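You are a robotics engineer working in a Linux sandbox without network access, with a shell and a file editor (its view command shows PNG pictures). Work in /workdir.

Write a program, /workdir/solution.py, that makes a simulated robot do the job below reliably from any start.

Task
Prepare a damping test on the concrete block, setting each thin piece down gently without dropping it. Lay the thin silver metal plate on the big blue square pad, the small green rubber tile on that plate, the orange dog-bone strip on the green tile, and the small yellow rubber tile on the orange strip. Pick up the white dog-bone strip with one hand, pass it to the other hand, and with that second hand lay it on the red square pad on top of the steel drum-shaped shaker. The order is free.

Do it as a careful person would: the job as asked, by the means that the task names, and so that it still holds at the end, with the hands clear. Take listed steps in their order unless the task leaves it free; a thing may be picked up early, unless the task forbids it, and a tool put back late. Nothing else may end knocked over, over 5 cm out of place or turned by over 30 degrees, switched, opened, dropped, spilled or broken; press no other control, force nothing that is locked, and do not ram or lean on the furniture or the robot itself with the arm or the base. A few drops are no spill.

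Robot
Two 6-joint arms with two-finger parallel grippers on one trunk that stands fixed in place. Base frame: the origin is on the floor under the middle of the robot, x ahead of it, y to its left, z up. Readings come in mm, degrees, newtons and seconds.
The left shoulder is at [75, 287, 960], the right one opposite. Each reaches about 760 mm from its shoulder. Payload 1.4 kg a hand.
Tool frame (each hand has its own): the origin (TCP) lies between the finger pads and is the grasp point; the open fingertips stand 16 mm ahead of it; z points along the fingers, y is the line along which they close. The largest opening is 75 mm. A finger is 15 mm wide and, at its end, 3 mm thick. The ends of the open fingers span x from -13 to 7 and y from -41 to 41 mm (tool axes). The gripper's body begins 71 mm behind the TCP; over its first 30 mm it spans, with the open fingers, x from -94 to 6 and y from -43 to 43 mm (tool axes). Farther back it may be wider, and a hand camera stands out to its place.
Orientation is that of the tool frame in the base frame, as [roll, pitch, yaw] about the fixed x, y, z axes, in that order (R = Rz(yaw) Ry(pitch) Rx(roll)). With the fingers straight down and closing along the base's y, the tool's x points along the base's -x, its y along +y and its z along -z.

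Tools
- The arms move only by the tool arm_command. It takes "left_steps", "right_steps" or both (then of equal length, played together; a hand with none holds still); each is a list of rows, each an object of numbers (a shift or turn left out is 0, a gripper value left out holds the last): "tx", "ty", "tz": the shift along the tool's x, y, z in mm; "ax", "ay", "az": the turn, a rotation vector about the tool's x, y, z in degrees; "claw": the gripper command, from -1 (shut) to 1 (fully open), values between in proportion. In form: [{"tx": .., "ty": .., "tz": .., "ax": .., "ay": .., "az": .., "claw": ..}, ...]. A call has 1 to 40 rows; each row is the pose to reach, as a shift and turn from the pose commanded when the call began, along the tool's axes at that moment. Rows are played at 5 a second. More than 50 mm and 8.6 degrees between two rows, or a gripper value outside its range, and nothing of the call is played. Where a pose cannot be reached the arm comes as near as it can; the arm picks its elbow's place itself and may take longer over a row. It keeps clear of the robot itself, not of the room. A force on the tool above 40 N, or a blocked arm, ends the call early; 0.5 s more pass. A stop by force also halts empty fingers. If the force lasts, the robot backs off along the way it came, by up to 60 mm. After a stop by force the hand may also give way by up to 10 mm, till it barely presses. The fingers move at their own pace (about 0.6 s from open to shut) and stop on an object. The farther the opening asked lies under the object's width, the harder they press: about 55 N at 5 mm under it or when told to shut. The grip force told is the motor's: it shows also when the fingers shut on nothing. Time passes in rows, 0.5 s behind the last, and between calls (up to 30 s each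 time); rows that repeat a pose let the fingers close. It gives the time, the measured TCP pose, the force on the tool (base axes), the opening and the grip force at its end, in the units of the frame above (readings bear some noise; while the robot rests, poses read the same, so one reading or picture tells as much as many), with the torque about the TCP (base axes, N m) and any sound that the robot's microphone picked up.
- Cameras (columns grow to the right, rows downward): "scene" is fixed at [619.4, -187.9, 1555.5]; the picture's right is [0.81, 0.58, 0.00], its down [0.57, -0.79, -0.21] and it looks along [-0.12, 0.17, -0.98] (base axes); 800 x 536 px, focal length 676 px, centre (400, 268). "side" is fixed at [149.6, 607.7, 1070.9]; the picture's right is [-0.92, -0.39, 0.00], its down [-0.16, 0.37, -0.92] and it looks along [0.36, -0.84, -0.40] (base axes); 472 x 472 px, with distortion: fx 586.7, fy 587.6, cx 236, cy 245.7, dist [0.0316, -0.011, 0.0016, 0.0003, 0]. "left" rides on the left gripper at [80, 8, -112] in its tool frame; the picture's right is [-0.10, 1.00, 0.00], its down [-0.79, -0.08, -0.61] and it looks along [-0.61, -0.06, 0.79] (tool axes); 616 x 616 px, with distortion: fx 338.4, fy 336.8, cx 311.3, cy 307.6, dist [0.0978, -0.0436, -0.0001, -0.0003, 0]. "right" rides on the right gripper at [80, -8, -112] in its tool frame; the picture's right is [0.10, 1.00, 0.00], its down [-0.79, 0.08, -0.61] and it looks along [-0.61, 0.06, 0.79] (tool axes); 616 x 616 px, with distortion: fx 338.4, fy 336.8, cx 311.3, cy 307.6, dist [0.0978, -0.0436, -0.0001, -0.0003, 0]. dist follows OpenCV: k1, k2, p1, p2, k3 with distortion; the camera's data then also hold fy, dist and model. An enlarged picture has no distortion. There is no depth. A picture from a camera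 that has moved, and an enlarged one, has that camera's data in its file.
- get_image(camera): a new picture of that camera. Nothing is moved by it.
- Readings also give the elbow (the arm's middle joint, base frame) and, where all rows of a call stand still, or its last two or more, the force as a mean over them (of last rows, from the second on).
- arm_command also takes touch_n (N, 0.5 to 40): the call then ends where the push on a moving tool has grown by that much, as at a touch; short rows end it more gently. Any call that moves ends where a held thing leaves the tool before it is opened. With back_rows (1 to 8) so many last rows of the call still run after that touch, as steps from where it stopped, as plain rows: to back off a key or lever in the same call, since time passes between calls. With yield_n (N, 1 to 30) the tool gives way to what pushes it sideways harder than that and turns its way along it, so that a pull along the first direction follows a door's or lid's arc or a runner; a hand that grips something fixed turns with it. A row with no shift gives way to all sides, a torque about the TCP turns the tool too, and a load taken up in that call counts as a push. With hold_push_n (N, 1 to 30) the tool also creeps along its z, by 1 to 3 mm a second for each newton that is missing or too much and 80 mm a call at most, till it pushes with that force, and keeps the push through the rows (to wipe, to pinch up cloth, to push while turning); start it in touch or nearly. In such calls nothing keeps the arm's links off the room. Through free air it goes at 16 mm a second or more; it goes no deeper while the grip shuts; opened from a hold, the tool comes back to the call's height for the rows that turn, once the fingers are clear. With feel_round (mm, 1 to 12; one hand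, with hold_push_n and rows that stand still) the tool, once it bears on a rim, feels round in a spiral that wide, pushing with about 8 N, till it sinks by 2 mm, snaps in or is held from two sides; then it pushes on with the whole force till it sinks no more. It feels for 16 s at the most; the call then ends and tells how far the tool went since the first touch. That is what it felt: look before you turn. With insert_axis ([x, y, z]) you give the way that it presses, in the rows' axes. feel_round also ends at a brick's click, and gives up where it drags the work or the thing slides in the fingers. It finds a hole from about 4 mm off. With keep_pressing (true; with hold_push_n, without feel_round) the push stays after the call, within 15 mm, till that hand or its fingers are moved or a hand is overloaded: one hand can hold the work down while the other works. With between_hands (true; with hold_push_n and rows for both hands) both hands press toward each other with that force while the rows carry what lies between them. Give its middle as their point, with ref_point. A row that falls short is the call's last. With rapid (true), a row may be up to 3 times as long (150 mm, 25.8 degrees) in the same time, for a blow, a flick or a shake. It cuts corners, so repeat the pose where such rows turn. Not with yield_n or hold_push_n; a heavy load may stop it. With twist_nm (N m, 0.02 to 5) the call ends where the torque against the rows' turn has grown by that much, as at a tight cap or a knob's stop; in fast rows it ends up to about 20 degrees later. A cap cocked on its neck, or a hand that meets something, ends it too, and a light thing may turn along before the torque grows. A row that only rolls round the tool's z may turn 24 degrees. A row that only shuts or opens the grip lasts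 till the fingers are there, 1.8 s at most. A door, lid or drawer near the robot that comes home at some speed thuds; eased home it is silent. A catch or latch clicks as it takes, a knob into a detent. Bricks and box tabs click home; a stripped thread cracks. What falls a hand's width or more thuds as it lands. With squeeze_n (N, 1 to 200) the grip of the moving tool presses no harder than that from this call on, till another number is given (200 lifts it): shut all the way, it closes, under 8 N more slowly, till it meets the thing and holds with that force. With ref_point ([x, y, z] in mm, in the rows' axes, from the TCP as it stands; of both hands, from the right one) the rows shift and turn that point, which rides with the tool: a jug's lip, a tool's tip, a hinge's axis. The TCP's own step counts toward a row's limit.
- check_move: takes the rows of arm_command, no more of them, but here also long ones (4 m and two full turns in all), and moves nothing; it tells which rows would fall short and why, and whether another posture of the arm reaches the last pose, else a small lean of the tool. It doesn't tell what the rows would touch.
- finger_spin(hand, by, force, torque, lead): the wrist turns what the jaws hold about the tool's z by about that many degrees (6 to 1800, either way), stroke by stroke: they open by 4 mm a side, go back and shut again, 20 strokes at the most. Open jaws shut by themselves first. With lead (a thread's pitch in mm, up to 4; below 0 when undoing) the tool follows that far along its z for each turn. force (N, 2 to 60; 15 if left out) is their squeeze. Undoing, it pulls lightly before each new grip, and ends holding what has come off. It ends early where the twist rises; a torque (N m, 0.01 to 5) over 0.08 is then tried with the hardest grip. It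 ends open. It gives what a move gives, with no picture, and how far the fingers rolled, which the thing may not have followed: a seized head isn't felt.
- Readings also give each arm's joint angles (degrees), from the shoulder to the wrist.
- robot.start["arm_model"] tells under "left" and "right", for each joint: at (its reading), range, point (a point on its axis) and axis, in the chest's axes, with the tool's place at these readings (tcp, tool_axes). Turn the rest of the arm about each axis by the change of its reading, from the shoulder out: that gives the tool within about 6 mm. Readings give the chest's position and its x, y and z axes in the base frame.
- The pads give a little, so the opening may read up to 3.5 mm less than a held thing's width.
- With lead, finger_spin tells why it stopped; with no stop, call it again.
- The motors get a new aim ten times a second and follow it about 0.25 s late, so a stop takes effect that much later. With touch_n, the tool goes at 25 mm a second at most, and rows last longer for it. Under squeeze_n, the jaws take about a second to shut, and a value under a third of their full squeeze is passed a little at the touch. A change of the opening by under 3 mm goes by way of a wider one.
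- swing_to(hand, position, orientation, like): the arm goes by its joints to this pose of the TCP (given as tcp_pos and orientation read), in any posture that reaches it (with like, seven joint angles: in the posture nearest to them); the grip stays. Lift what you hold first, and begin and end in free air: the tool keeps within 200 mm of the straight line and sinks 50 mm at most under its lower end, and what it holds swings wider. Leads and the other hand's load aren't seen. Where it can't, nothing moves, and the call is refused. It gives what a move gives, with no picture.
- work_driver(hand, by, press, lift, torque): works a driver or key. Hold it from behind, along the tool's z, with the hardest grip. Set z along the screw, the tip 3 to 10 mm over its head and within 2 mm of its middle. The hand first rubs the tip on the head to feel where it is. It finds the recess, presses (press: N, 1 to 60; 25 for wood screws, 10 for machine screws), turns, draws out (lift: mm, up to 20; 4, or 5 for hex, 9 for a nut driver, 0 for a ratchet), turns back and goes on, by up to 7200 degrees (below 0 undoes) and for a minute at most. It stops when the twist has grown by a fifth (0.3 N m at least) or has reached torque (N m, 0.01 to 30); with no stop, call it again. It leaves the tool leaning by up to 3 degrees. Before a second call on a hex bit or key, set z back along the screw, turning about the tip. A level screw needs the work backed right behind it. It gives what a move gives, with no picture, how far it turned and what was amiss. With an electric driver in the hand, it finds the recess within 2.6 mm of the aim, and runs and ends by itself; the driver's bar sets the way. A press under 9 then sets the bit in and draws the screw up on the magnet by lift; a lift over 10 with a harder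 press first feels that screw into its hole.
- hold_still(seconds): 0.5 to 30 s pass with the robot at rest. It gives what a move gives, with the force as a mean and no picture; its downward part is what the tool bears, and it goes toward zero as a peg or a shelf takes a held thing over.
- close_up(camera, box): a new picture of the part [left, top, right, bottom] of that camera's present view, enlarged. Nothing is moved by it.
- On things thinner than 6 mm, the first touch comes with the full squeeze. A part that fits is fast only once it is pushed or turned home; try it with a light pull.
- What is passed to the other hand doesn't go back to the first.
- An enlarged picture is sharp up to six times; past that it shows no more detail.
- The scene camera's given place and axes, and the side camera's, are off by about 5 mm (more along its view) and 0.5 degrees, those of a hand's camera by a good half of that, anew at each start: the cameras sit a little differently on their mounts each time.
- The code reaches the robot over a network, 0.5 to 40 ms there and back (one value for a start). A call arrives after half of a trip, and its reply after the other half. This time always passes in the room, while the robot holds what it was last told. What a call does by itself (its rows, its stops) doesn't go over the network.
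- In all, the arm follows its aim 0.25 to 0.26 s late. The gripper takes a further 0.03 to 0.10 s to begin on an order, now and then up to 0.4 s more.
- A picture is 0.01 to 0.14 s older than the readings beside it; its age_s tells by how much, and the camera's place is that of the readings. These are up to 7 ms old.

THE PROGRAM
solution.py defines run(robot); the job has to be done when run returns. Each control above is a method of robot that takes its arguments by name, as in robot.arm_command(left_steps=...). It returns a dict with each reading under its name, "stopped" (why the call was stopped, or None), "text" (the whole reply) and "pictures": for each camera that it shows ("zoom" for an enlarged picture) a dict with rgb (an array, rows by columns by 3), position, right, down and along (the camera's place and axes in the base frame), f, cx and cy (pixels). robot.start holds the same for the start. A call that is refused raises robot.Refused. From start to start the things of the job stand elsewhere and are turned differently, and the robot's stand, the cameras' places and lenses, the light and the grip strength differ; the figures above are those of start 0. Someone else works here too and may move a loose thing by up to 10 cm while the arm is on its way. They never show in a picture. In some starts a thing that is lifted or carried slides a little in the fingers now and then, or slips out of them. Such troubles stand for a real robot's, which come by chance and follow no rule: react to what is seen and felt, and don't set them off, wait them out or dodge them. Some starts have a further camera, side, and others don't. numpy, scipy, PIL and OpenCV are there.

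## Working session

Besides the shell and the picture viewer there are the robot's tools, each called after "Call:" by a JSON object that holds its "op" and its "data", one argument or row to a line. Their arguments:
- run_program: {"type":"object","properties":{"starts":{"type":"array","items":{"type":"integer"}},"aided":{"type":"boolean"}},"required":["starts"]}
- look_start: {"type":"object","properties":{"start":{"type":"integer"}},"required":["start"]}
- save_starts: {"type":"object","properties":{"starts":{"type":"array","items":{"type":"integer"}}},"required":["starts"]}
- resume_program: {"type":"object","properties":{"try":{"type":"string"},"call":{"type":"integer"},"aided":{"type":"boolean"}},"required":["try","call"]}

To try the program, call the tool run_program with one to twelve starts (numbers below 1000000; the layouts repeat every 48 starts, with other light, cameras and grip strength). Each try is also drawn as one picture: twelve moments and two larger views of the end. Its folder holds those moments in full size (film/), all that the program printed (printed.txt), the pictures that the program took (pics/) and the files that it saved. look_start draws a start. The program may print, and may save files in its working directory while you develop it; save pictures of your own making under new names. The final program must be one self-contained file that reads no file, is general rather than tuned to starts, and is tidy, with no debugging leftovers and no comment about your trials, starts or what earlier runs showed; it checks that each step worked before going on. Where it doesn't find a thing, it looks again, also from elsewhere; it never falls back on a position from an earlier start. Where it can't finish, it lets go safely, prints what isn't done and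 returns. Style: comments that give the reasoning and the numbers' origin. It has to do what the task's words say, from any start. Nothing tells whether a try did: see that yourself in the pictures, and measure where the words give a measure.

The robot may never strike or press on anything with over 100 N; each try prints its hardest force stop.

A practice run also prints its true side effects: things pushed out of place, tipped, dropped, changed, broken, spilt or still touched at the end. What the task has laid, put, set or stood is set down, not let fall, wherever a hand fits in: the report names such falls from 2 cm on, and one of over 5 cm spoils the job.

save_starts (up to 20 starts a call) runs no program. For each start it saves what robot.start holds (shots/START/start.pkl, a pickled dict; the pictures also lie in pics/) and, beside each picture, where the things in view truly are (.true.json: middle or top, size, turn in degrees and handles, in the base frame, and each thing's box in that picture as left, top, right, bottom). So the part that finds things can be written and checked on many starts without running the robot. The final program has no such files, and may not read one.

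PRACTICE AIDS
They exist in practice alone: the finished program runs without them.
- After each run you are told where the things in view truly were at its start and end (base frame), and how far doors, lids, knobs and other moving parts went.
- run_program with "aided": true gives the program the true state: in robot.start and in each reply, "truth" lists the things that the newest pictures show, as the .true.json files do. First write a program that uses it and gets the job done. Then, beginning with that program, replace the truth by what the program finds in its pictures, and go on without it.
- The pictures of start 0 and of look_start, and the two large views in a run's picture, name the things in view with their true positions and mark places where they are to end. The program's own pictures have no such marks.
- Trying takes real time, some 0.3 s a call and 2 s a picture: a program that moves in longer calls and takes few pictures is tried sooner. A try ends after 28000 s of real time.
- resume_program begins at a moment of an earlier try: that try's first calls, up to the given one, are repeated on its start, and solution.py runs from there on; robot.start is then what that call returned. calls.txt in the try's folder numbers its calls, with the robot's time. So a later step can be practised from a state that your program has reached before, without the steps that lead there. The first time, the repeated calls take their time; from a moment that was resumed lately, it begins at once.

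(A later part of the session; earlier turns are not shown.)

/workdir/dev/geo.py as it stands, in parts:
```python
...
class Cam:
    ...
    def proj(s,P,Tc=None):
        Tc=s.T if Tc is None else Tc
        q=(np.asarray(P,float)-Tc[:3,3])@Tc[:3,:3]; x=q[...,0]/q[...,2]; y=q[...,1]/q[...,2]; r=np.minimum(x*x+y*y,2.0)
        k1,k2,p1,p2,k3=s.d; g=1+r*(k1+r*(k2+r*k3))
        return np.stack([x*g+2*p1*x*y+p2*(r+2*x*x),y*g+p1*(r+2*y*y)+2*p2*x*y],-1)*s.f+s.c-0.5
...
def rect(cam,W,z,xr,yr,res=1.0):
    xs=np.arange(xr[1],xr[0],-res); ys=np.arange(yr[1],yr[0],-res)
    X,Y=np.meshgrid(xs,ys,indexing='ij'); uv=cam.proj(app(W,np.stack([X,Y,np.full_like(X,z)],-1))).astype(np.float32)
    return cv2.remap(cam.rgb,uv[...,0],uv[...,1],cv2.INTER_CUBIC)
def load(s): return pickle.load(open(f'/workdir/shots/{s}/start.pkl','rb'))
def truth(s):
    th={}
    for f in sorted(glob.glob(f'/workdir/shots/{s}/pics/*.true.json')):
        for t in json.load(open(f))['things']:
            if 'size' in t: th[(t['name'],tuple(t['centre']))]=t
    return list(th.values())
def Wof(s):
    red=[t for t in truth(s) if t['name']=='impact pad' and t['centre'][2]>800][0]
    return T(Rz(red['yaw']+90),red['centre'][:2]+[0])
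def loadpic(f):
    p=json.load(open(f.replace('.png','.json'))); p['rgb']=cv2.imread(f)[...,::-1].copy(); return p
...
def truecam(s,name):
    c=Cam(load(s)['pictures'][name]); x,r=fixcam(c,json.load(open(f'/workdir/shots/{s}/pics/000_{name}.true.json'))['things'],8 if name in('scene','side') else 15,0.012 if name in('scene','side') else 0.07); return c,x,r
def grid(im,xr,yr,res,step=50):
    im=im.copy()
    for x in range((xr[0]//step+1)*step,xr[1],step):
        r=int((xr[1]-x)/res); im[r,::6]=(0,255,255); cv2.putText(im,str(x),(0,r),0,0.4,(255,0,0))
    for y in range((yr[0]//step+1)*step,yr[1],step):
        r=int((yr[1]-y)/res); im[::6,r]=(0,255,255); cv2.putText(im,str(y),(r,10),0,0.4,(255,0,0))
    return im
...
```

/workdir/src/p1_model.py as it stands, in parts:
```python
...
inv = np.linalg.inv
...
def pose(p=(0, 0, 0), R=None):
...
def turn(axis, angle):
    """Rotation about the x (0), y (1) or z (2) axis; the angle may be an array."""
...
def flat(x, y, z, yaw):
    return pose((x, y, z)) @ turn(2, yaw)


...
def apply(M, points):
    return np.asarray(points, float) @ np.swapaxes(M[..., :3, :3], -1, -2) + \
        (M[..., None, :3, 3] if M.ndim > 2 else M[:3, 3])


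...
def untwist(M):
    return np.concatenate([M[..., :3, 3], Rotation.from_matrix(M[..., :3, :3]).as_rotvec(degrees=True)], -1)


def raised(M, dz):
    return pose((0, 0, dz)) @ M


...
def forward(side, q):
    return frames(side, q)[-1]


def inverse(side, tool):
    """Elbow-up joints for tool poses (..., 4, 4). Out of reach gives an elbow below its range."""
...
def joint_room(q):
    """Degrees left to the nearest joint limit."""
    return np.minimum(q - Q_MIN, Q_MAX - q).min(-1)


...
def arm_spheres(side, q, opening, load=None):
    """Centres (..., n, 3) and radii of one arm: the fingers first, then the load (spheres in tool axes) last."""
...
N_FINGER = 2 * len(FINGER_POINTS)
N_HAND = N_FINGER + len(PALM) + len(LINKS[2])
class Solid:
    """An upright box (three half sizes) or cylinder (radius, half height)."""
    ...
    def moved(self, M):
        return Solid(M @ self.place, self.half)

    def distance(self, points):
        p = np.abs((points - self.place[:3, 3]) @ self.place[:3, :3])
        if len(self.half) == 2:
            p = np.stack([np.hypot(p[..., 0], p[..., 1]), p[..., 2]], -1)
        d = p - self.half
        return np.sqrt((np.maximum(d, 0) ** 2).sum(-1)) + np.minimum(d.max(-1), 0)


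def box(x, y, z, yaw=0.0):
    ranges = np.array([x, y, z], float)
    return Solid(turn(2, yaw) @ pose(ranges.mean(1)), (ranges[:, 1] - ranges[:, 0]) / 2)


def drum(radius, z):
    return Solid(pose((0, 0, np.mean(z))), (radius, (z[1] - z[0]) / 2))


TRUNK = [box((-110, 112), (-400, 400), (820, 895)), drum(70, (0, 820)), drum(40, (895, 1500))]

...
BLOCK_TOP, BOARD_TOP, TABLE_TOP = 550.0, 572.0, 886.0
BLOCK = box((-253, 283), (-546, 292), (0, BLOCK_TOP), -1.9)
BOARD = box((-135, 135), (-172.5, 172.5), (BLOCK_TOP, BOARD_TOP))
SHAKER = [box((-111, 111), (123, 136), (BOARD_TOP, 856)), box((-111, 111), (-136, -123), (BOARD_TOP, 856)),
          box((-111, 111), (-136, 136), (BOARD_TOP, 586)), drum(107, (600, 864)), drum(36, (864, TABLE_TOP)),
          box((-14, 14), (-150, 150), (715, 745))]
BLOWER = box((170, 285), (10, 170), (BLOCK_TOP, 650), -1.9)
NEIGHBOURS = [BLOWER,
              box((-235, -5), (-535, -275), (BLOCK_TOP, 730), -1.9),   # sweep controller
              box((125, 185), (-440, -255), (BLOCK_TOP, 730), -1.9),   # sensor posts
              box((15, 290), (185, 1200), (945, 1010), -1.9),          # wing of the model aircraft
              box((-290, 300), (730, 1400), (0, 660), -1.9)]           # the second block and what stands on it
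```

View /tmp/a.png

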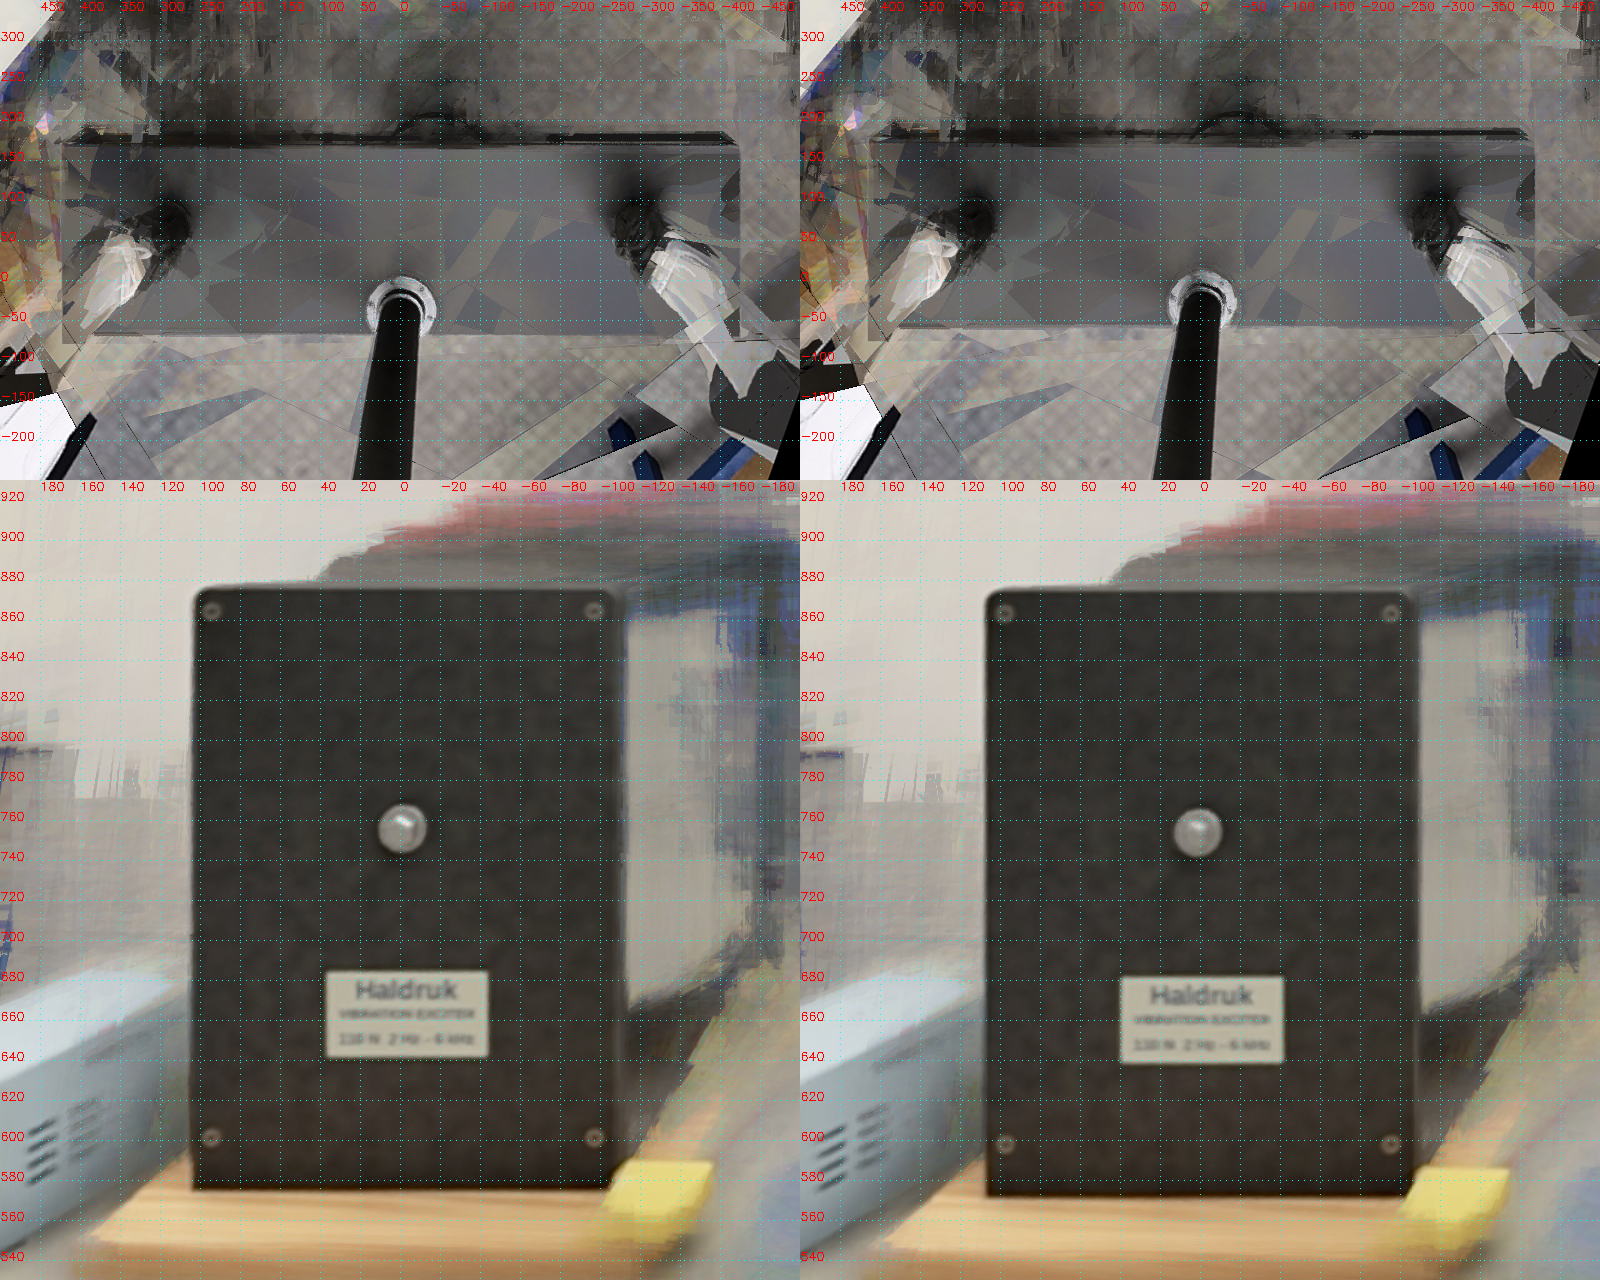

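```bash
cd /workdir/src; python3 - <<'E'
s=open('p1_model.py').read()
s=s.replace("TRUNK = [box((-110, 112), (-400, 400), (820, 895)), drum(70, (0, 820)), drum(40, (895, 1500))]","TRUNK = [box((-65, 172), (-422, 422), (830, 893)), drum(75, (0, 830)), drum(60, (893, 1500))]")
a=s.index("SHAKER = ["); b=s.index("BLOWER =")
s=s[:a]+'''SHAKER = [box((-108, 108), (118, 131), (BOARD_TOP, 875)), box((-108, 108), (-131, -118), (BOARD_TOP, 875)),
          box((-108, 108), (-131, 131), (BOARD_TOP, 586)), drum(107, (600, 864)), drum(36, (864, TABLE_TOP)),
          box((-13, 13), (-143, 143), (741, 767))]
'''+s[b:]
open('p1_model.py','w').write(s)
E
cd ../dev; cat > tr.py <<'E'
import sys; sys.path.insert(0,'/workdir/src')
from p1_model import *
import geo
def named(things,B):
    """truth -> name: pose of bottom centre"""
    o={}; strips=[]
    for t in things:
        if 'size' not in t: continue
        M=flat(t['centre'][0],t['centre'][1],t['centre'][2]-t['size'][2]/2,t['yaw'])
        if t['name']=='shim': o['plate']=M
        elif t['name']=='impact pad': o['red' if t['centre'][2]>800 else 'blue']=M
        elif t['name']=='rubber sample': o['yellow' if t['centre'][2]>575 else 'green']=M
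        elif t['name']=='tensile coupon': strips.append(M)
    return o,strips
def layout(s):
    B=geo.Wof(s)@flat(3,-4,0,1.9); o,st=named(geo.truth(s),B)
    c=geo.truecam(s,'scene')[0]; sc=[]
    for M in st:
        uv=c.proj(apply(M,[[x,0,6] for x in(-50,-45,45,50)])).round().astype(int); px=c.rgb[uv[:,1].clip(0,535),uv[:,0].clip(0,799)].astype(float); sc.append(px[:,2].max())
    o['white'],o['orange']=st if sc[0]>sc[1] else st[::-1]
    return B,o
if __name__=='__main__':
    import pickle; pickle.dump([layout(s) for s in range(48)],open('layouts.pkl','wb'))
E
python3 tr.py; cat > feas.py <<'E'
from tr import *
import pickle
LAY=pickle.load(open('layouts.pkl','rb'))
SIZE=dict(plate=(60,30,2),blue=(70,70,20),red=(70,70,20),green=(44,44,16),yellow=(44,44,16),orange=(120,24,6),white=(120,24,6))
def solid(n,M): s=np.array(SIZE[n])/2; return Solid(M@pose((0,0,s[2])),s)
def grasp(head,a,hz,tilt): return turn(2,head)@pose(np.stack([a,0*a,hz+5*np.abs(np.sin(np.radians(tilt)))],-1))@turn(1,180-tilt)@pose((-2,0,-16))
def clear(side,q,w,B,others,load=None):
    C,r=arm_spheres(side,q,w,load); d=np.full(C.shape[:-1],99.)
    for S in [x.moved(B) for x in SHAKER+NEIGHBOURS]: d=np.minimum(d,S.distance(C)-r)
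    for S in TRUNK: d[...,:N_HAND]=np.minimum(d[...,:N_HAND],(S.distance(C)-r)[...,:N_HAND])
    big=d.min(-1)
    d=np.full(C.shape[:-1],99.)
    for S in others: d=np.minimum(d,S.distance(C)-r)
    small=d.min(-1)
    fl=np.minimum(*[(S.moved(B).distance(C)-r)[...,N_FINGER:].min(-1) for S in (BLOCK,BOARD)])
    return big,small,fl
for s in range(48):
    B,o=LAY[s]; line=f'{s:2d}'
    for n in ('plate','green','orange','yellow','white'):
        strip=n in('orange','white')
        H,A,TL=[x.ravel() for x in np.meshgrid([0,180] if strip else [0,90,180,270],[-48.] if strip else [0.,-8],np.arange(-10,61,5.))]
        G=o[n]@grasp(H,A,3 if n in('green','yellow') else 0,TL); best=(-99,)
        for side in('left','right'):
            q=inverse(side,G); room=np.minimum(joint_room(q),joint_room(inverse(side,raised(G,50))))
            for i in np.nonzero(room>0)[0]:
                w=SIZE[n][1 if H[i]%180==0 else 0]+12
                oth=[solid(k,M) for k,M in o.items() if k!=n]+([BOARD.moved(B)] if n!='yellow' else [])
                b,sm,fl=clear(side,q[i],w,B,oth)
                sc=min(b/15,sm/4,fl/12,room[i]/12,1)-abs(TL[i]-(0 if n=='plate' else 15))/200-(0.15 if w>70 else 0)
                if sc>best[0]: best=(sc,side[0],TL[i],w,b,sm,fl,room[i])
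        line+=' | '+(f'{n[0]} {best[0]:4.1f} {best[1]} t{best[2]:3.0f} w{best[3]} b{best[4]:2.0f} s{best[5]:2.0f} j{best[7]:2.0f}' if len(best)>1 else n[0]+' NONE'+' '*23)
    print(line)
E
python3 feas.py
```

```text
 0 | p  0.8 r t 30 w42 b17 s20 j43 | g  1.0 l t 15 w56 b74 s 8 j37 | o -2.3 r t 40 w36 b17 s-9 j24 | y  0.8 l t 50 w56 b17 s 8 j25 | w  1.0 l t 15 w36 b99 s14 j31
 1 | p  0.9 l t 25 w42 b21 s 7 j18 | g  1.0 l t 15 w56 b42 s26 j48 | o  1.0 l t 20 w36 b33 s 8 j27 | y  0.8 l t 50 w56 b17 s36 j40 | w  1.0 l t 15 w36 b88 s44 j39
 2 | p  0.9 r t 20 w42 b18 s30 j18 | g  1.0 l t 15 w56 b50 s16 j44 | o  1.0 l t 15 w36 b17 s19 j40 | y  0.9 r t -5 w56 b16 s10 j22 | w  1.0 l t 20 w36 b15 s43 j40
 3 | p  0.8 r t 30 w42 b16 s19 j47 | g  1.0 l t 15 w56 b19 s13 j39 | o  1.0 l t 15 w36 b15 s 6 j25 | y  0.8 l t 50 w56 b17 s16 j36 | w  1.0 l t 20 w36 b89 s39 j27
 4 | p  1.0 r t  0 w42 b38 s50 j21 | g  1.0 l t 15 w56 b91 s60 j48 | o -0.2 l t 35 w36 b-1 s 9 j 4 | y  0.9 r t -5 w56 b16 s10 j22 | w  0.8 l t  0 w36 b13 s43 j34
 5 | p  1.0 r t  0 w42 b34 s38 j41 | g  1.0 l t 15 w56 b90 s36 j38 | o  0.5 l t 15 w36 b 7 s 2 j24 | y  0.8 l t 50 w56 b17 s21 j38 | w  1.0 l t 15 w36 b87 s39 j38
 6 | p  0.8 r t 30 w42 b21 s30 j47 | g  1.0 l t 15 w56 b46 s22 j44 | o  1.0 l t 15 w36 b20 s 6 j32 | y  0.8 l t 50 w56 b17 s33 j38 | w  1.0 l t 15 w36 b86 s33 j23
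 7 | p  1.0 r t  0 w42 b32 s51 j30 | g  1.0 l t 15 w56 b48 s 7 j43 | o  1.0 l t 20 w36 b15 s 7 j19 | y  0.8 l t 50 w56 b17 s11 j36 | w  1.0 l t 15 w36 b79 s46 j35
 8 | p  1.0 r t  0 w42 b48 s26 j15 | g  1.0 l t 15 w56 b29 s15 j38 | o -1.9 l t 10 w36 b-28 s-6 j 6 | y  0.9 r t -5 w56 b16 s31 j22 | w  1.0 l t 15 w36 b22 s26 j42
 9 | p  0.9 r t 10 w42 b17 s12 j46 | g  1.0 l t 15 w56 b75 s30 j46 | o  1.0 l t 15 w36 b27 s12 j33 | y  0.8 l t 50 w56 b17 s36 j38 | w  1.0 l t 15 w36 b84 s16 j37
10 | p  1.0 l t -5 w42 b22 s33 j34 | g  1.0 l t 15 w56 b38 s37 j33 | o  0.7 l t -5 w36 b12 s 3 j44 | y  0.9 l t-10 w56 b15 s30 j14 | w  1.0 l t 15 w36 b23 s29 j39
11 | p  0.8 r t 35 w42 b17 s10 j46 | g  1.0 l t 15 w56 b23 s14 j38 | o  0.9 l t 10 w36 b15 s 4 j25 | y  0.8 l t 50 w56 b17 s27 j36 | w  0.9 l t 25 w36 b56 s 4 j26
12 | p  0.9 r t 10 w42 b16 s28 j40 | g  1.0 l t 15 w56 b27 s14 j41 | o  1.0 l t 15 w36 b30 s10 j32 | y  0.8 l t 50 w56 b17 s23 j31 | w  0.9 l t 30 w36 b85 s24 j24
13 | p  0.7 r t 30 w72 b16 s 6 j27 | g  1.0 l t 15 w56 b69 s30 j38 | o  0.9 l t 35 w36 b18 s18 j30 | y  0.8 l t 50 w56 b17 s27 j38 | w  1.0 l t 15 w36 b46 s26 j34
14 | p  0.9 r t 10 w42 b18 s48 j32 | g  1.0 l t 15 w56 b54 s28 j32 | o  1.0 r t 15 w36 b34 s 6 j22 | y  0.9 r t -5 w56 b16 s10 j22 | w  1.0 l t 15 w36 b29 s 7 j42
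15 | p  0.8 l t 45 w42 b21 s 9 j17 | g  0.9 l t 30 w56 b21 s21 j45 | o  0.8 r t 45 w36 b37 s 6 j14 | y  0.9 r t -5 w56 b16 s15 j22 | w  1.0 l t 15 w36 b63 s35 j31
16 | p  1.0 r t  0 w42 b37 s69 j20 | g  1.0 l t 15 w56 b60 s20 j46 | o -1.6 l t  5 w36 b12 s-6 j17 | y  0.8 l t 50 w56 b17 s31 j38 | w  1.0 l t 15 w36 b95 s26 j42
17 | p  0.8 r t 40 w42 b15 s15 j29 | g  1.0 l t 15 w56 b88 s31 j44 | o  1.0 l t 20 w36 b19 s36 j38 | y  0.9 r t -5 w56 b16 s10 j22 | w  1.0 l t 15 w36 b38 s50 j44
18 | p  0.8 l t 30 w42 b18 s30 j25 | g  1.0 l t 15 w56 b54 s28 j42 | o  1.0 l t 20 w36 b22 s15 j37 | y  0.8 l t 50 w56 b17 s11 j43 | w  1.0 l t 15 w36 b79 s23 j41
19 | p  1.0 r t  0 w42 b31 s56 j21 | g  1.0 l t 15 w56 b84 s50 j48 | o -0.5 l t  0 w36 b16 s-2 j 7 | y  0.8 l t 50 w56 b17 s33 j38 | w  1.0 l t 15 w36 b84 s26 j37
20 | p  0.7 r t 35 w72 b20 s25 j40 | g  1.0 l t 15 w56 b67 s13 j18 | o  0.9 l t 35 w36 b17 s 9 j41 | y  0.9 r t -5 w56 b16 s18 j22 | w  1.0 l t 15 w36 b41 s 8 j44
21 | p  0.8 r t-10 w72 b18 s 7 j40 | g  1.0 l t 15 w56 b28 s 9 j39 | o -1.2 l t 20 w36 b-9 s-5 j 4 | y  0.8 l t 50 w56 b17 s25 j36 | w  1.0 l t 15 w36 b80 s36 j33
22 | p  0.9 l t 15 w42 b19 s27 j15 | g  1.0 l t 15 w56 b59 s28 j26 | o  1.0 l t 15 w36 b80 s31 j41 | y  0.9 r t -5 w56 b16 s10 j18 | w  1.0 l t 15 w36 b81 s39 j31
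23 | p  0.9 r t 20 w42 b17 s38 j41 | g  1.0 l t 15 w56 b52 s33 j27 | o  1.0 l t 20 w36 b31 s14 j18 | y  0.8 l t 50 w56 b17 s16 j29 | w  1.0 l t 15 w36 b85 s16 j26
24 | p  0.8 r t 35 w42 b16 s15 j46 | g  1.0 l t 15 w56 b40 s22 j38 | o -0.8 l t 25 w36 b-3 s-3 j 9 | y  0.8 l t 50 w56 b17 s16 j36 | w  1.0 l t 15 w36 b61 s32 j28
25 | p  0.9 r t 10 w42 b21 s37 j50 | g  1.0 l t 15 w56 b99 s10 j51 | o  1.0 l t 15 w36 b18 s 7 j38 | y  0.8 l t 50 w56 b17 s11 j43 | w  1.0 l t 15 w36 b67 s27 j28
26 | p  0.9 r t 15 w42 b38 s57 j23 | g  1.0 l t 15 w56 b59 s25 j39 | o  1.0 r t 15 w36 b34 s 6 j22 | y  0.9 r t -5 w56 b16 s37 j22 | w  1.0 l t 15 w36 b24 s11 j41
27 | p  0.7 r t 40 w72 b17 s17 j37 | g  1.0 l t 15 w56 b37 s21 j44 | o  1.0 l t 15 w36 b20 s 7 j34 | y  0.8 l t 50 w56 b17 s29 j38 | w  1.0 l t 15 w36 b81 s35 j27
28 | p  0.8 r t 30 w42 b16 s20 j48 | g  1.0 l t 15 w56 b47 s32 j41 | o  0.9 l t 25 w36 b20 s13 j16 | y  0.8 l t 50 w56 b17 s42 j36 | w  0.9 l t 25 w36 b85 s36 j26
29 | p  1.0 r t  0 w42 b35 s29 j33 | g  1.0 l t 15 w56 b99 s42 j32 | o -0.8 l t 10 w36 b 8 s-3 j20 | y  0.8 l t 50 w56 b17 s11 j38 | w  1.0 l t 15 w36 b65 s21 j38
30 | p  1.0 l t  5 w42 b15 s29 j29 | g  1.0 l t 15 w56 b90 s42 j49 | o  1.0 l t 15 w36 b22 s 6 j43 | y  0.8 l t 50 w56 b17 s24 j41 | w  1.0 l t 15 w36 b96 s43 j47
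31 | p  0.9 r t 20 w42 b38 s49 j14 | g  1.0 l t 15 w56 b43 s14 j34 | o NONE                        | y  0.8 l t 50 w56 b17 s10 j38 | w  1.0 l t 15 w36 b71 s60 j41
32 | p  0.9 r t-10 w42 b49 s24 j12 | g  1.0 l t 15 w56 b99 s32 j41 | o -2.1 l t 10 w36 b 2 s-8 j18 | y  0.8 l t 50 w56 b17 s26 j38 | w  1.0 l t 15 w36 b72 s35 j41
33 | p  0.9 r t 20 w42 b15 s21 j47 | g  1.0 l t 15 w56 b21 s15 j39 | o  1.0 l t 15 w36 b84 s54 j32 | y  0.8 l t 50 w56 b17 s15 j38 | w  0.9 l t 25 w36 b87 s62 j19
34 | p  1.0 r t  5 w42 b19 s47 j45 | g  1.0 l t 15 w56 b77 s16 j44 | o NONE                        | y  0.8 l t 50 w56 b17 s24 j38 | w  1.0 l t 15 w36 b84 s20 j37
35 | p  1.0 r t  0 w42 b18 s33 j13 | g  1.0 l t 15 w56 b53 s26 j42 | o  1.0 l t 15 w36 b20 s 6 j32 | y  0.8 l t 50 w56 b17 s26 j38 | w  0.9 l t 30 w36 b63 s18 j23
36 | p  1.0 r t  5 w42 b15 s16 j46 | g  1.0 l t 15 w56 b72 s51 j43 | o -2.5 r t 25 w36 b17 s-10 j29 | y  0.8 l t 50 w56 b17 s21 j38 | w  1.0 l t 15 w36 b66 s12 j25
37 | p  0.9 r t 15 w42 b38 s55 j17 | g  1.0 l t 15 w56 b99 s25 j47 | o  0.4 l t  0 w36 b 7 s32 j27 | y  0.9 r t -5 w56 b16 s16 j22 | w  1.0 l t 15 w36 b69 s31 j45
38 | p  1.0 r t  0 w42 b23 s38 j41 | g  1.0 r t 15 w56 b91 s10 j44 | o  1.0 r t 15 w36 b24 s20 j38 | y  0.9 r t -5 w56 b16 s10 j44 | w  1.0 r t 15 w36 b99 s19 j39
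39 | p  1.0 r t  0 w42 b38 s53 j15 | g  1.0 l t 15 w56 b37 s 9 j43 | o -0.6 l t  5 w36 b-9 s11 j 6 | y  0.9 r t -5 w56 b16 s14 j22 | w  1.0 l t 15 w36 b24 s23 j34
40 | p  0.9 r t 10 w42 b16 s39 j26 | g  1.0 l t 15 w56 b71 s50 j48 | o -0.0 l t 10 w36 b 0 s18 j 5 | y  0.9 r t -5 w56 b16 s10 j22 | w  1.0 l t 15 w36 b52 s53 j45
41 | p  1.0 r t  0 w42 b24 s44 j24 | g  1.0 l t 15 w56 b92 s47 j44 | o  0.6 l t 30 w36 b10 s 3 j27 | y  0.8 l t 50 w56 b17 s11 j36 | w  1.0 l t 15 w36 b80 s40 j33
42 | p  1.0 r t  0 w42 b18 s29 j29 | g  1.0 l t 15 w56 b73 s47 j48 | o  1.0 r t 20 w36 b51 s25 j13 | y  0.9 r t -5 w56 b16 s16 j22 | w  1.0 l t 15 w36 b30 s16 j43
43 | p  0.9 r t-10 w42 b25 s 8 j18 | g  1.0 l t 15 w56 b39 s18 j43 | o  0.8 l t 45 w36 b20 s 7 j24 | y  0.8 l t 50 w56 b17 s11 j38 | w -2.4 l t 40 w36 b20 s-9 j39
44 | p  0.8 r t 40 w42 b17 s12 j34 | g  1.0 l t 15 w56 b53 s16 j43 | o  0.5 l t -5 w36 b 9 s29 j21 | y  0.9 r t -5 w56 b16 s20 j22 | w  1.0 r t 15 w36 b50 s31 j16
45 | p  0.8 r t 35 w42 b19 s22 j33 | g  1.0 l t 15 w56 b98 s38 j48 | o -0.2 l t 15 w36 b-3 s13 j 4 | y  0.9 r t -5 w56 b16 s15 j22 | w  1.0 l t 15 w36 b49 s55 j43
46 | p  0.7 r t 40 w72 b79 s66 j18 | g  1.0 l t 15 w56 b55 s16 j35 | o  1.0 l t 15 w36 b20 s35 j30 | y  0.8 l t 50 w56 b17 s27 j38 | w  1.0 l t 15 w36 b67 s39 j40
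47 | p  0.8 l t 30 w42 b21 s29 j16 | g  1.0 l t 15 w56 b91 s57 j51 | o  0.9 l t 40 w36 b34 s 4 j41 | y  0.8 l t 50 w56 b17 s10 j41 | w  1.0 l t 15 w36 b99 s49 j43
```

```bash
cd /workdir/dev; python3 - <<'E'
from tr import *
from geo import *
c=Cam(loadpic('../runs/004_start0/pics/001_zoom.png')); c.T=truecam(0,'scene')[0].T
a=grid(rect(c,flat(571,107,0,-8+90),556,(-25,25),(-75,75),0.1),(-25,25),(-75,75),0.1,5)
cv2.imwrite('/tmp/a.png',a[...,::-1])
E
cat > feas2.py <<'E'
exec(open('feas.py').read().split('for s in range(48)')[0])
def grasp2(head,a,tilt,lean,skew): return turn(2,head)@pose(np.stack([a,0*a,5*np.abs(np.sin(np.radians(tilt)))+np.where(np.abs(a)>30,17,9)*np.abs(np.sin(np.radians(lean)))],-1))@turn(2,skew)@turn(0,lean)@turn(1,180-tilt)@pose((-2,0,-16))
for s in range(48):
    B,o=LAY[s]; line=f'{s:2d}'; n='orange'
    for mode in range(3):
        H,A,TL,LN,SK=[x.ravel() for x in np.meshgrid([0,180],[-53,-44.,-20,-10,0,10,20,44,53],np.arange(-25,56,5.),[0] if mode==0 else [-16,-8,0,8,16],[0] if mode==0 else [-20,-10,0,10,20])]
        k=(np.abs(A)<30)|(np.abs(LN)<10); H,A,TL,LN,SK=H[k],A[k],TL[k],LN[k],SK[k]
        G=o[n]@grasp2(H,A,TL,LN,SK); best=(-99,)
        for side in('left','right'):
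          q=inverse(side,G); room=np.minimum(joint_room(q),joint_room(inverse(side,raised(G,50))))
          for neck in(0,1):
            i=np.nonzero((room>3)&((np.abs(A)<30)==neck))[0]
            if not len(i): continue
            w=20 if neck else 34
            oth=[solid(k,M) for k,M in o.items() if k in('blue',)+(('yellow',) if mode<2 else ())]+[BOARD.moved(B)]
            b,sm,fl=clear(side,q[i],w,B,oth)
            sc=np.minimum.reduce([b/14,sm/4,fl/10,room[i]/12,0*b+1])-abs(TL[i]-15)/400-abs(LN[i])/100-abs(SK[i])/150
            j=sc.argmax()
            if sc[j]>best[0]: best=(sc[j],side[0],TL[i][j],A[i][j],LN[i][j],SK[i][j],b[j],sm[j],room[i][j])
        line+=' | '+(f'{best[0]:4.1f} {best[1]} t{best[2]:3.0f} a{best[3]:3.0f} l{best[4]:3.0f} k{best[5]:3.0f} b{best[6]:2.0f} s{best[7]:2.0f} j{best[8]:2.0f}' if len(best)>1 else 'NONE'+' '*34)
        if best[0]>0.9: break
    if mode: print(line)
E
time python3 feas2.py
```

```text
 0 |  0.4 r t 40 a-20 l  0 k  0 b17 s 2 j 7 |  0.9 l t 40 a  0 l  0 k-10 b15 s 9 j14 |  0.9 l t 40 a  0 l  0 k-10 b15 s 9 j14
 5 |  0.7 l t 40 a 20 l  0 k  0 b11 s 8 j28 |  0.9 l t 15 a-44 l -8 k  0 b30 s 6 j29
 8 | -0.5 r t 35 a-10 l  0 k  0 b 9 s-2 j 8 |  0.8 l t 15 a 20 l-16 k  0 b15 s 5 j39 |  0.8 l t 15 a 20 l-16 k  0 b15 s 5 j39
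24 |  0.9 r t 45 a  0 l  0 k  0 b16 s 4 j13 |  0.9 r t 45 a  0 l  0 k  0 b16 s 4 j13 |  0.9 r t 45 a  0 l  0 k  0 b16 s 4 j13
31 | NONE                                   |  0.8 l t 15 a-20 l-16 k  0 b40 s25 j23 |  0.8 l t 15 a-20 l-16 k  0 b40 s25 j23
34 | NONE                                   |  0.7 l t 30 a-20 l 16 k 10 b77 s75 j13 |  0.7 l t 30 a-20 l 16 k 10 b77 s75 j13
37 |  0.5 l t 30 a 53 l  0 k  0 b 7 s35 j21 |  0.9 l t 10 a  0 l  8 k  0 b15 s28 j36
39 | -0.0 l t 15 a 53 l  0 k  0 b-0 s14 j 4 |  0.8 l t 20 a  0 l -8 k-10 b15 s18 j36 |  0.8 l t 20 a  0 l -8 k-10 b15 s18 j36
40 |  0.4 l t  5 a 20 l  0 k  0 b 6 s20 j 6 |  0.9 l t 20 a 10 l -8 k  0 b14 s21 j35 |  0.9 l t 20 a 10 l -8 k  0 b14 s21 j35
44 |  0.5 l t 50 a 53 l  0 k  0 b 8 s 7 j35 |  0.9 l t 15 a-53 l  8 k  0 b17 s68 j43
45 |  0.3 l t  5 a 44 l  0 k  0 b 4 s13 j 4 |  0.9 l t 10 a  0 l -8 k  0 b14 s15 j35 |  0.9 l t 10 a  0 l -8 k  0 b14 s15 j35
real	0m20.170s
user	0m18.996s
sys	0m1.105s
```

View /tmp/a.png

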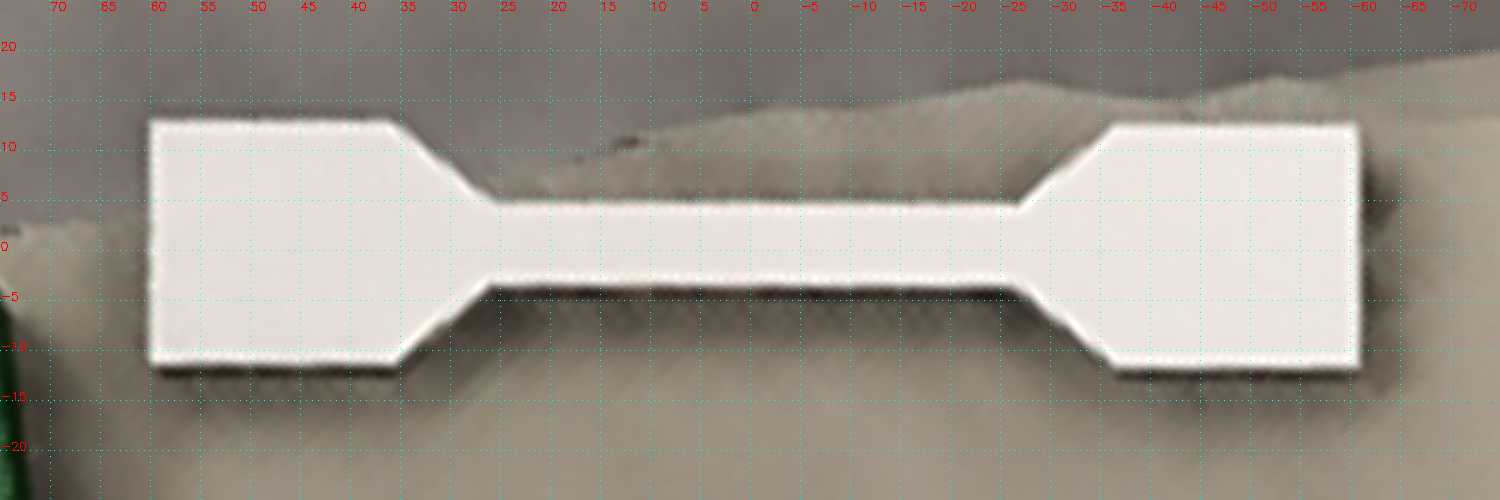

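```bash
cd /workdir; cat src/p1_model.py > solution.py; cat >> solution.py <<'E'
np.set_printoptions(precision=2,suppress=True,linewidth=200)
def rd(r,h): return pose(r[h+'_tcp_pos'],Rotation.from_euler('xyz',r[h+'_orientation'],degrees=True).as_matrix())
def G(p,head,tilt): return flat(*p,head)@turn(1,180-tilt)
class A:
    def __init__(s,robot,h): s.r=robot;s.h=h;s.q=inverse(h,rd(robot.start,h))
    def go(s,q,n=1,hold=0,tag='',**k):
        rows=[dict(zip('tx ty tz ax ay az'.split(),map(float,untwist(inv(forward(s.h,s.q))@forward(s.h,s.q+(q-s.q)*min(1,i/n)))))) for i in range(1,n+1+hold)]
        r=s.r.arm_command(**{s.h+'_steps':rows},**k); d=q-s.q; s.q=q.copy(); s.show(r,tag,d); return r
    def show(s,r,tag,d=0):
        s.m=inverse(s.h,rd(r,s.h)); print(tag,'t',r['time'],'err',s.m-s.q,'xyz',rd(r,s.h)[:3,3]-forward(s.h,s.q)[:3,3],'F',r.get(s.h+'_mean force',r[s.h+'_ft_force']),r['stopped'])
def run(robot):
    L=A(robot,'left'); q0=inverse('left',G([440,170,680],-20,20))
    L.go(inverse('left',G([400,200,900],-20,20)),8); L.go(q0,10,tag='arr')
    for i in range(3): L.show(robot.hold_still(seconds=2),'hold')
    q=q0.copy()
    for d in [.2]*8+[-.2]*12:
        q=q+d; L.go(q,tag='%+.1f'%d)
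    for i in range(2): L.show(robot.hold_still(seconds=4),'hold')
    for d,n in ((2,1),(-2,1),(2,4),(-2,4),(2,12),(-2,12),(1,5),(-1,5),(4,2),(-4,2)):
        q=q+d; L.go(q,n,tag='%+.1f/%d'%(d,n))
        L.show(robot.hold_still(seconds=1),'   hold')
E
```

```text
(no output)
```

Call:
{"op": "run_program", "data": {
  "starts": [0],
  "aided": true
}}

```text
start 0: the program ran to its end; ended at 66 s after 47 calls; force stops 0; side effects: none; picture: runs/006_start0/film.png
truly, at the start (base frame, mm): shim middle [492.0, -228.0, 551.0], turned -49.0 degrees; impact pad middle [463.0, -42.0, 560.0], turned -89.0 degrees; rubber sample middle [474.0, 92.0, 558.0], turned -91.0 degrees; tensile coupon middle [610.0, 25.0, 553.0], turned 8.0 degrees; tensile coupon middle [571.0, 107.0, 553.0], turned -8.0 degrees; impact pad middle [670.0, -170.0, 896.0], turned -90.0 degrees; rubber sample middle [535.0, -25.0, 580.0], turned -90.0 degrees; specimen shaker table middle [673.0, -174.0, 868.0], slid to -0.0 (shut -5.0, open 5.0)
truly, at the end (base frame, mm): shim middle [492.0, -228.0, 551.0], turned -49.0 degrees; impact pad middle [463.0, -42.0, 560.0], turned -89.0 degrees; rubber sample middle [474.0, 92.0, 558.0], turned -91.0 degrees; tensile coupon middle [610.0, 25.0, 553.0], turned 8.0 degrees; tensile coupon middle [571.0, 107.0, 553.0], turned -8.0 degrees; impact pad middle [670.0, -170.0, 896.0], turned -90.0 degrees; rubber sample middle [535.0, -25.0, 580.0], turned -90.0 degrees; specimen shaker table middle [673.0, -174.0, 868.0], slid to -0.0 (shut -5.0, open 5.0)
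truly, parts that move: specimen shaker table slides from -5 (shut) to 5 (open) mm: -0 at the start, -0 to -0 on the way, -0 at the end
2  0.23 -0.05  0.42 -0.02] xyz [-5.21  3.41 -6.99] F [3.9, -0.3, -3.8] None
-0.2 t 27.1 err [-0.02  0.95  0.54 -0.4   0.61 -0.07] xyz [-6.22  3.87 -8.02] F [4.6, 0.0, -5.3] None
hold t 31.6 err [ 0.01  0.96  0.44 -0.4   0.56  0.05] xyz [-5.42  3.77 -7.72] F [2.3, -0.56, -2.7] None
hold t 36.2 err [-0.01  0.91  0.52 -0.53  0.57  0.03] xyz [-5.32  3.57 -7.52] F [2.21, -0.45, -2.58] None
+2.0/1 t 36.9 err [-0.17 -0.49 -0.02 -0.92 -0.27 -0.21] xyz [ 5.63 -4.02  3.65] F [-0.1, -1.3, 2.3] None
   hold t 38.4 err [-0.18 -0.52  0.03 -0.95 -0.27 -0.22] xyz [ 5.43 -4.02  3.65] F [0.08, -0.74, 2.42] None
-2.0/1 t 39.3 err [ 0.03  1.31  0.7  -0.01  0.5  -0.02] xyz [-10.52   5.47 -11.22] F [-0.7, -0.1, -0.7] None
   hold t 40.8 err [-0.09  1.13  0.8  -0.13  0.44 -0.13] xyz [-10.32   4.27 -10.22] F [0.57, 0.38, -2.56] None
+2.0/4 t 42.2 err [-0.08 -0.75  0.25 -0.42 -0.61 -0.02] xyz [ 2.73 -3.32  4.25] F [2.1, -0.2, 0.9] None
   hold t 43.7 err [-0.08 -0.74  0.31 -0.49 -0.61 -0.01] xyz [ 2.53 -3.22  4.05] F [0.5, -0.55, 0.95] None
-2.0/4 t 45.1 err [0.21 0.93 0.23 0.35 0.32 0.43] xyz [-6.32  5.17 -7.42] F [3.1, -0.2, -4.0] None
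   hold t 46.6 err [0.22 0.92 0.24 0.15 0.32 0.44] xyz [-5.52  4.97 -7.22] F [1.17, 0.34, -3.1] None
+2.0/12 t 49.6 err [-0.1  -0.62  0.24 -0.46 -0.4  -0.03] xyz [ 2.43 -2.72  3.45] F [2.6, -0.6, -1.8] None
   hold t 51.1 err [-0.09 -0.62  0.33 -0.54 -0.38 -0.12] xyz [ 2.13 -2.52  3.25] F [0.6, -0.69, 0.93] None
-2.0/12 t 54.0 err [0.2  0.84 0.46 0.2  0.47 0.04] xyz [-7.02  5.47 -7.42] F [-0.2, 0.7, -2.4] None
   hold t 55.5 err [0.19 0.81 0.43 0.26 0.47 0.04] xyz [-6.92  5.37 -7.22] F [-0.23, 0.64, -2.17] None
+1.0/5 t 57.0 err [-0.24 -0.14  0.2  -0.65 -0.25 -0.33] xyz [ 0.93 -3.11  0.79] F [2.6, -1.6, -1.4] None
   hold t 58.6 err [-0.23 -0.14  0.23 -0.69 -0.22 -0.42] xyz [ 0.83 -3.01  0.69] F [1.06, -1.03, -0.01] None
-1.0/5 t 60.1 err [ 0.2   0.71  0.56 -0.17  0.43  0.14] xyz [-5.72  4.97 -6.62] F [3.2, -0.6, -3.7] None
   hold t 61.6 err [ 0.2   0.73  0.56 -0.19  0.43  0.14] xyz [-5.72  4.97 -6.72] F [1.13, 0.2, -2.07] None
+4.0/2 t 62.5 err [-0.34 -0.79  0.14 -0.24 -0.46 -0.44] xyz [ 2.96 -4.75  4.11] F [2.4, -0.9, -0.2] None
   hold t 64.0 err [-0.24 -0.79  0.29 -0.29 -0.46 -0.44] xyz [ 2.16 -3.85  3.81] F [0.65, -0.7, 0.58] None
-4.0/2 t 65.0 err [-0.21  0.19  1.11  0.    0.51 -0.05] xyz [-9.02  3.17 -5.02] F [4.2, -2.0, -4.0] None
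   hold t 66.5 err [-0.29  0.2   1.11 -0.21  0.53 -0.13] xyz [-8.42  2.37 -4.92] F [1.95, -0.21, -2.19] None
```

```bash
cd /workdir; cat runs/006*/printed.txt | sed 's/ None$//'
```

```text
 t 2.4 err [-0.27 -0.57 -0.2   0.25  0.27 -0.54] xyz [ 0.2 -1.4  4.1] F [-2.1, 0.4, 1.6]
arr t 4.9 err [ 0.46 -0.43  0.04  0.6  -0.42  0.62] xyz [0.1 2.6 2.3] F [-4.2, 1.0, 2.7]
hold t 7.4 err [ 0.45 -0.42  0.03  0.6  -0.42  0.61] xyz [0.1 2.5 2.3] F [-2.27, 1.41, 2.04]
hold t 9.9 err [ 0.44 -0.41 -0.01  0.63 -0.41  0.6 ] xyz [0.2 2.4 2.3] F [-2.06, 1.3, 2.1]
hold t 12.4 err [ 0.43 -0.39 -0.04  0.65 -0.41  0.59] xyz [0.3 2.3 2.3] F [-2.13, 1.0, 2.05]
+0.2 t 13.1 err [ 0.39 -0.56 -0.29  0.36 -0.56  0.26] xyz [3.73 0.09 4.39] F [1.4, -0.2, 1.2]
+0.2 t 13.9 err [ 0.27 -0.6  -0.23  0.03 -0.48  0.14] xyz [ 4.59 -0.9   4.64] F [-0.5, 0.0, 1.1]
+0.2 t 14.6 err [ 0.12 -0.59 -0.35  0.44 -0.37 -0.01] xyz [ 3.58 -1.48  4.65] F [-3.3, 0.4, 2.8]
+0.2 t 15.4 err [-0.27 -0.69 -0.05 -0.08 -0.27 -0.19] xyz [ 3.11 -3.94  4.62] F [-3.2, 0.6, 3.5]
+0.2 t 16.1 err [-0.09 -0.78 -0.08 -0.17 -0.44 -0.12] xyz [ 4.36 -3.49  5.26] F [-0.9, -2.0, 3.3]
+0.2 t 16.9 err [-0.14 -0.6  -0.24  0.11 -0.59 -0.07] xyz [ 3.43 -3.92  4.35] F [0.2, -0.9, 1.7]
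+0.2 t 17.6 err [-0.25 -0.64 -0.16 -0.15 -0.17 -0.28] xyz [ 4.24 -3.83  4.51] F [-4.0, -0.1, 4.5]
+0.2 t 18.3 err [-0.11 -0.35 -0.31  0.41 -0.31 -0.14] xyz [ 1.97 -2.43  2.83] F [-2.5, -0.8, 1.4]
-0.2 t 19.1 err [-0.   -0.21 -0.01  0.26 -0.12  0.07] xyz [-0.06 -0.33  1.21] F [-2.2, 0.4, 1.6]
-0.2 t 19.8 err [ 0.13 -0.06  0.12  0.29 -0.05  0.3 ] xyz [-1.47  1.48 -0.05] F [-3.2, 1.0, 0.6]
-0.2 t 20.5 err [0.19 0.13 0.24 0.19 0.08 0.36] xyz [-2.64  2.71 -1.54] F [-0.6, 0.3, -0.4]
-0.2 t 21.2 err [0.26 0.34 0.38 0.04 0.13 0.33] xyz [-3.99  3.76 -3.28] F [3.5, -0.8, -2.8]
-0.2 t 21.9 err [ 0.31  0.49  0.65 -0.47  0.21  0.48] xyz [-4.42  4.72 -4.75] F [1.3, -0.1, -1.8]
-0.2 t 22.7 err [ 0.18  0.58  0.62 -0.53  0.42  0.26] xyz [-4.51  4.3  -5.26] F [3.5, -1.0, -4.3]
-0.2 t 23.5 err [ 0.26  0.6   0.76 -0.17  0.12  0.15] xyz [-7.17  4.79 -6.11] F [2.2, 1.0, -2.7]
-0.2 t 24.2 err [ 0.24  0.72  0.82 -0.05  0.21  0.05] xyz [-8.6  5.4 -7.2] F [0.0, 1.9, -2.0]
-0.2 t 25.0 err [ 0.15  0.87  0.62 -0.08  0.13  0.16] xyz [-7.8   4.32 -7.62] F [0.3, 0.4, -2.4]
-0.2 t 25.7 err [0.19 0.92 0.12 0.26 0.24 0.01] xyz [-5.47  4.06 -6.79] F [3.2, -1.1, -4.0]
-0.2 t 26.4 err [ 0.04  0.92  0.23 -0.05  0.42 -0.02] xyz [-5.21  3.41 -6.99] F [3.9, -0.3, -3.8]
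-0.2 t 27.1 err [-0.02  0.95  0.54 -0.4   0.61 -0.07] xyz [-6.22  3.87 -8.02] F [4.6, 0.0, -5.3]
hold t 31.6 err [ 0.01  0.96  0.44 -0.4   0.56  0.05] xyz [-5.42  3.77 -7.72] F [2.3, -0.56, -2.7]
hold t 36.2 err [-0.01  0.91  0.52 -0.53  0.57  0.03] xyz [-5.32  3.57 -7.52] F [2.21, -0.45, -2.58]
+2.0/1 t 36.9 err [-0.17 -0.49 -0.02 -0.92 -0.27 -0.21] xyz [ 5.63 -4.02  3.65] F [-0.1, -1.3, 2.3]
   hold t 38.4 err [-0.18 -0.52  0.03 -0.95 -0.27 -0.22] xyz [ 5.43 -4.02  3.65] F [0.08, -0.74, 2.42]
-2.0/1 t 39.3 err [ 0.03  1.31  0.7  -0.01  0.5  -0.02] xyz [-10.52   5.47 -11.22] F [-0.7, -0.1, -0.7]
   hold t 40.8 err [-0.09  1.13  0.8  -0.13  0.44 -0.13] xyz [-10.32   4.27 -10.22] F [0.57, 0.38, -2.56]
+2.0/4 t 42.2 err [-0.08 -0.75  0.25 -0.42 -0.61 -0.02] xyz [ 2.73 -3.32  4.25] F [2.1, -0.2, 0.9]
   hold t 43.7 err [-0.08 -0.74  0.31 -0.49 -0.61 -0.01] xyz [ 2.53 -3.22  4.05] F [0.5, -0.55, 0.95]
-2.0/4 t 45.1 err [0.21 0.93 0.23 0.35 0.32 0.43] xyz [-6.32  5.17 -7.42] F [3.1, -0.2, -4.0]
   hold t 46.6 err [0.22 0.92 0.24 0.15 0.32 0.44] xyz [-5.52  4.97 -7.22] F [1.17, 0.34, -3.1]
+2.0/12 t 49.6 err [-0.1  -0.62  0.24 -0.46 -0.4  -0.03] xyz [ 2.43 -2.72  3.45] F [2.6, -0.6, -1.8]
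   hold t 51.1 err [-0.09 -0.62  0.33 -0.54 -0.38 -0.12] xyz [ 2.13 -2.52  3.25] F [0.6, -0.69, 0.93]
-2.0/12 t 54.0 err [0.2  0.84 0.46 0.2  0.47 0.04] xyz [-7.02  5.47 -7.42] F [-0.2, 0.7, -2.4]
   hold t 55.5 err [0.19 0.81 0.43 0.26 0.47 0.04] xyz [-6.92  5.37 -7.22] F [-0.23, 0.64, -2.17]
+1.0/5 t 57.0 err [-0.24 -0.14  0.2  -0.65 -0.25 -0.33] xyz [ 0.93 -3.11  0.79] F [2.6, -1.6, -1.4]
   hold t 58.6 err [-0.23 -0.14  0.23 -0.69 -0.22 -0.42] xyz [ 0.83 -3.01  0.69] F [1.06, -1.03, -0.01]
-1.0/5 t 60.1 err [ 0.2   0.71  0.56 -0.17  0.43  0.14] xyz [-5.72  4.97 -6.62] F [3.2, -0.6, -3.7]
   hold t 61.6 err [ 0.2   0.73  0.56 -0.19  0.43  0.14] xyz [-5.72  4.97 -6.72] F [1.13, 0.2, -2.07]
+4.0/2 t 62.5 err [-0.34 -0.79  0.14 -0.24 -0.46 -0.44] xyz [ 2.96 -4.75  4.11] F [2.4, -0.9, -0.2]
   hold t 64.0 err [-0.24 -0.79  0.29 -0.29 -0.46 -0.44] xyz [ 2.16 -3.85  3.81] F [0.65, -0.7, 0.58]
-4.0/2 t 65.0 err [-0.21  0.19  1.11  0.    0.51 -0.05] xyz [-9.02  3.17 -5.02] F [4.2, -2.0, -4.0]
   hold t 66.5 err [-0.29  0.2   1.11 -0.21  0.53 -0.13] xyz [-8.42  2.37 -4.92] F [1.95, -0.21, -2.19]
```

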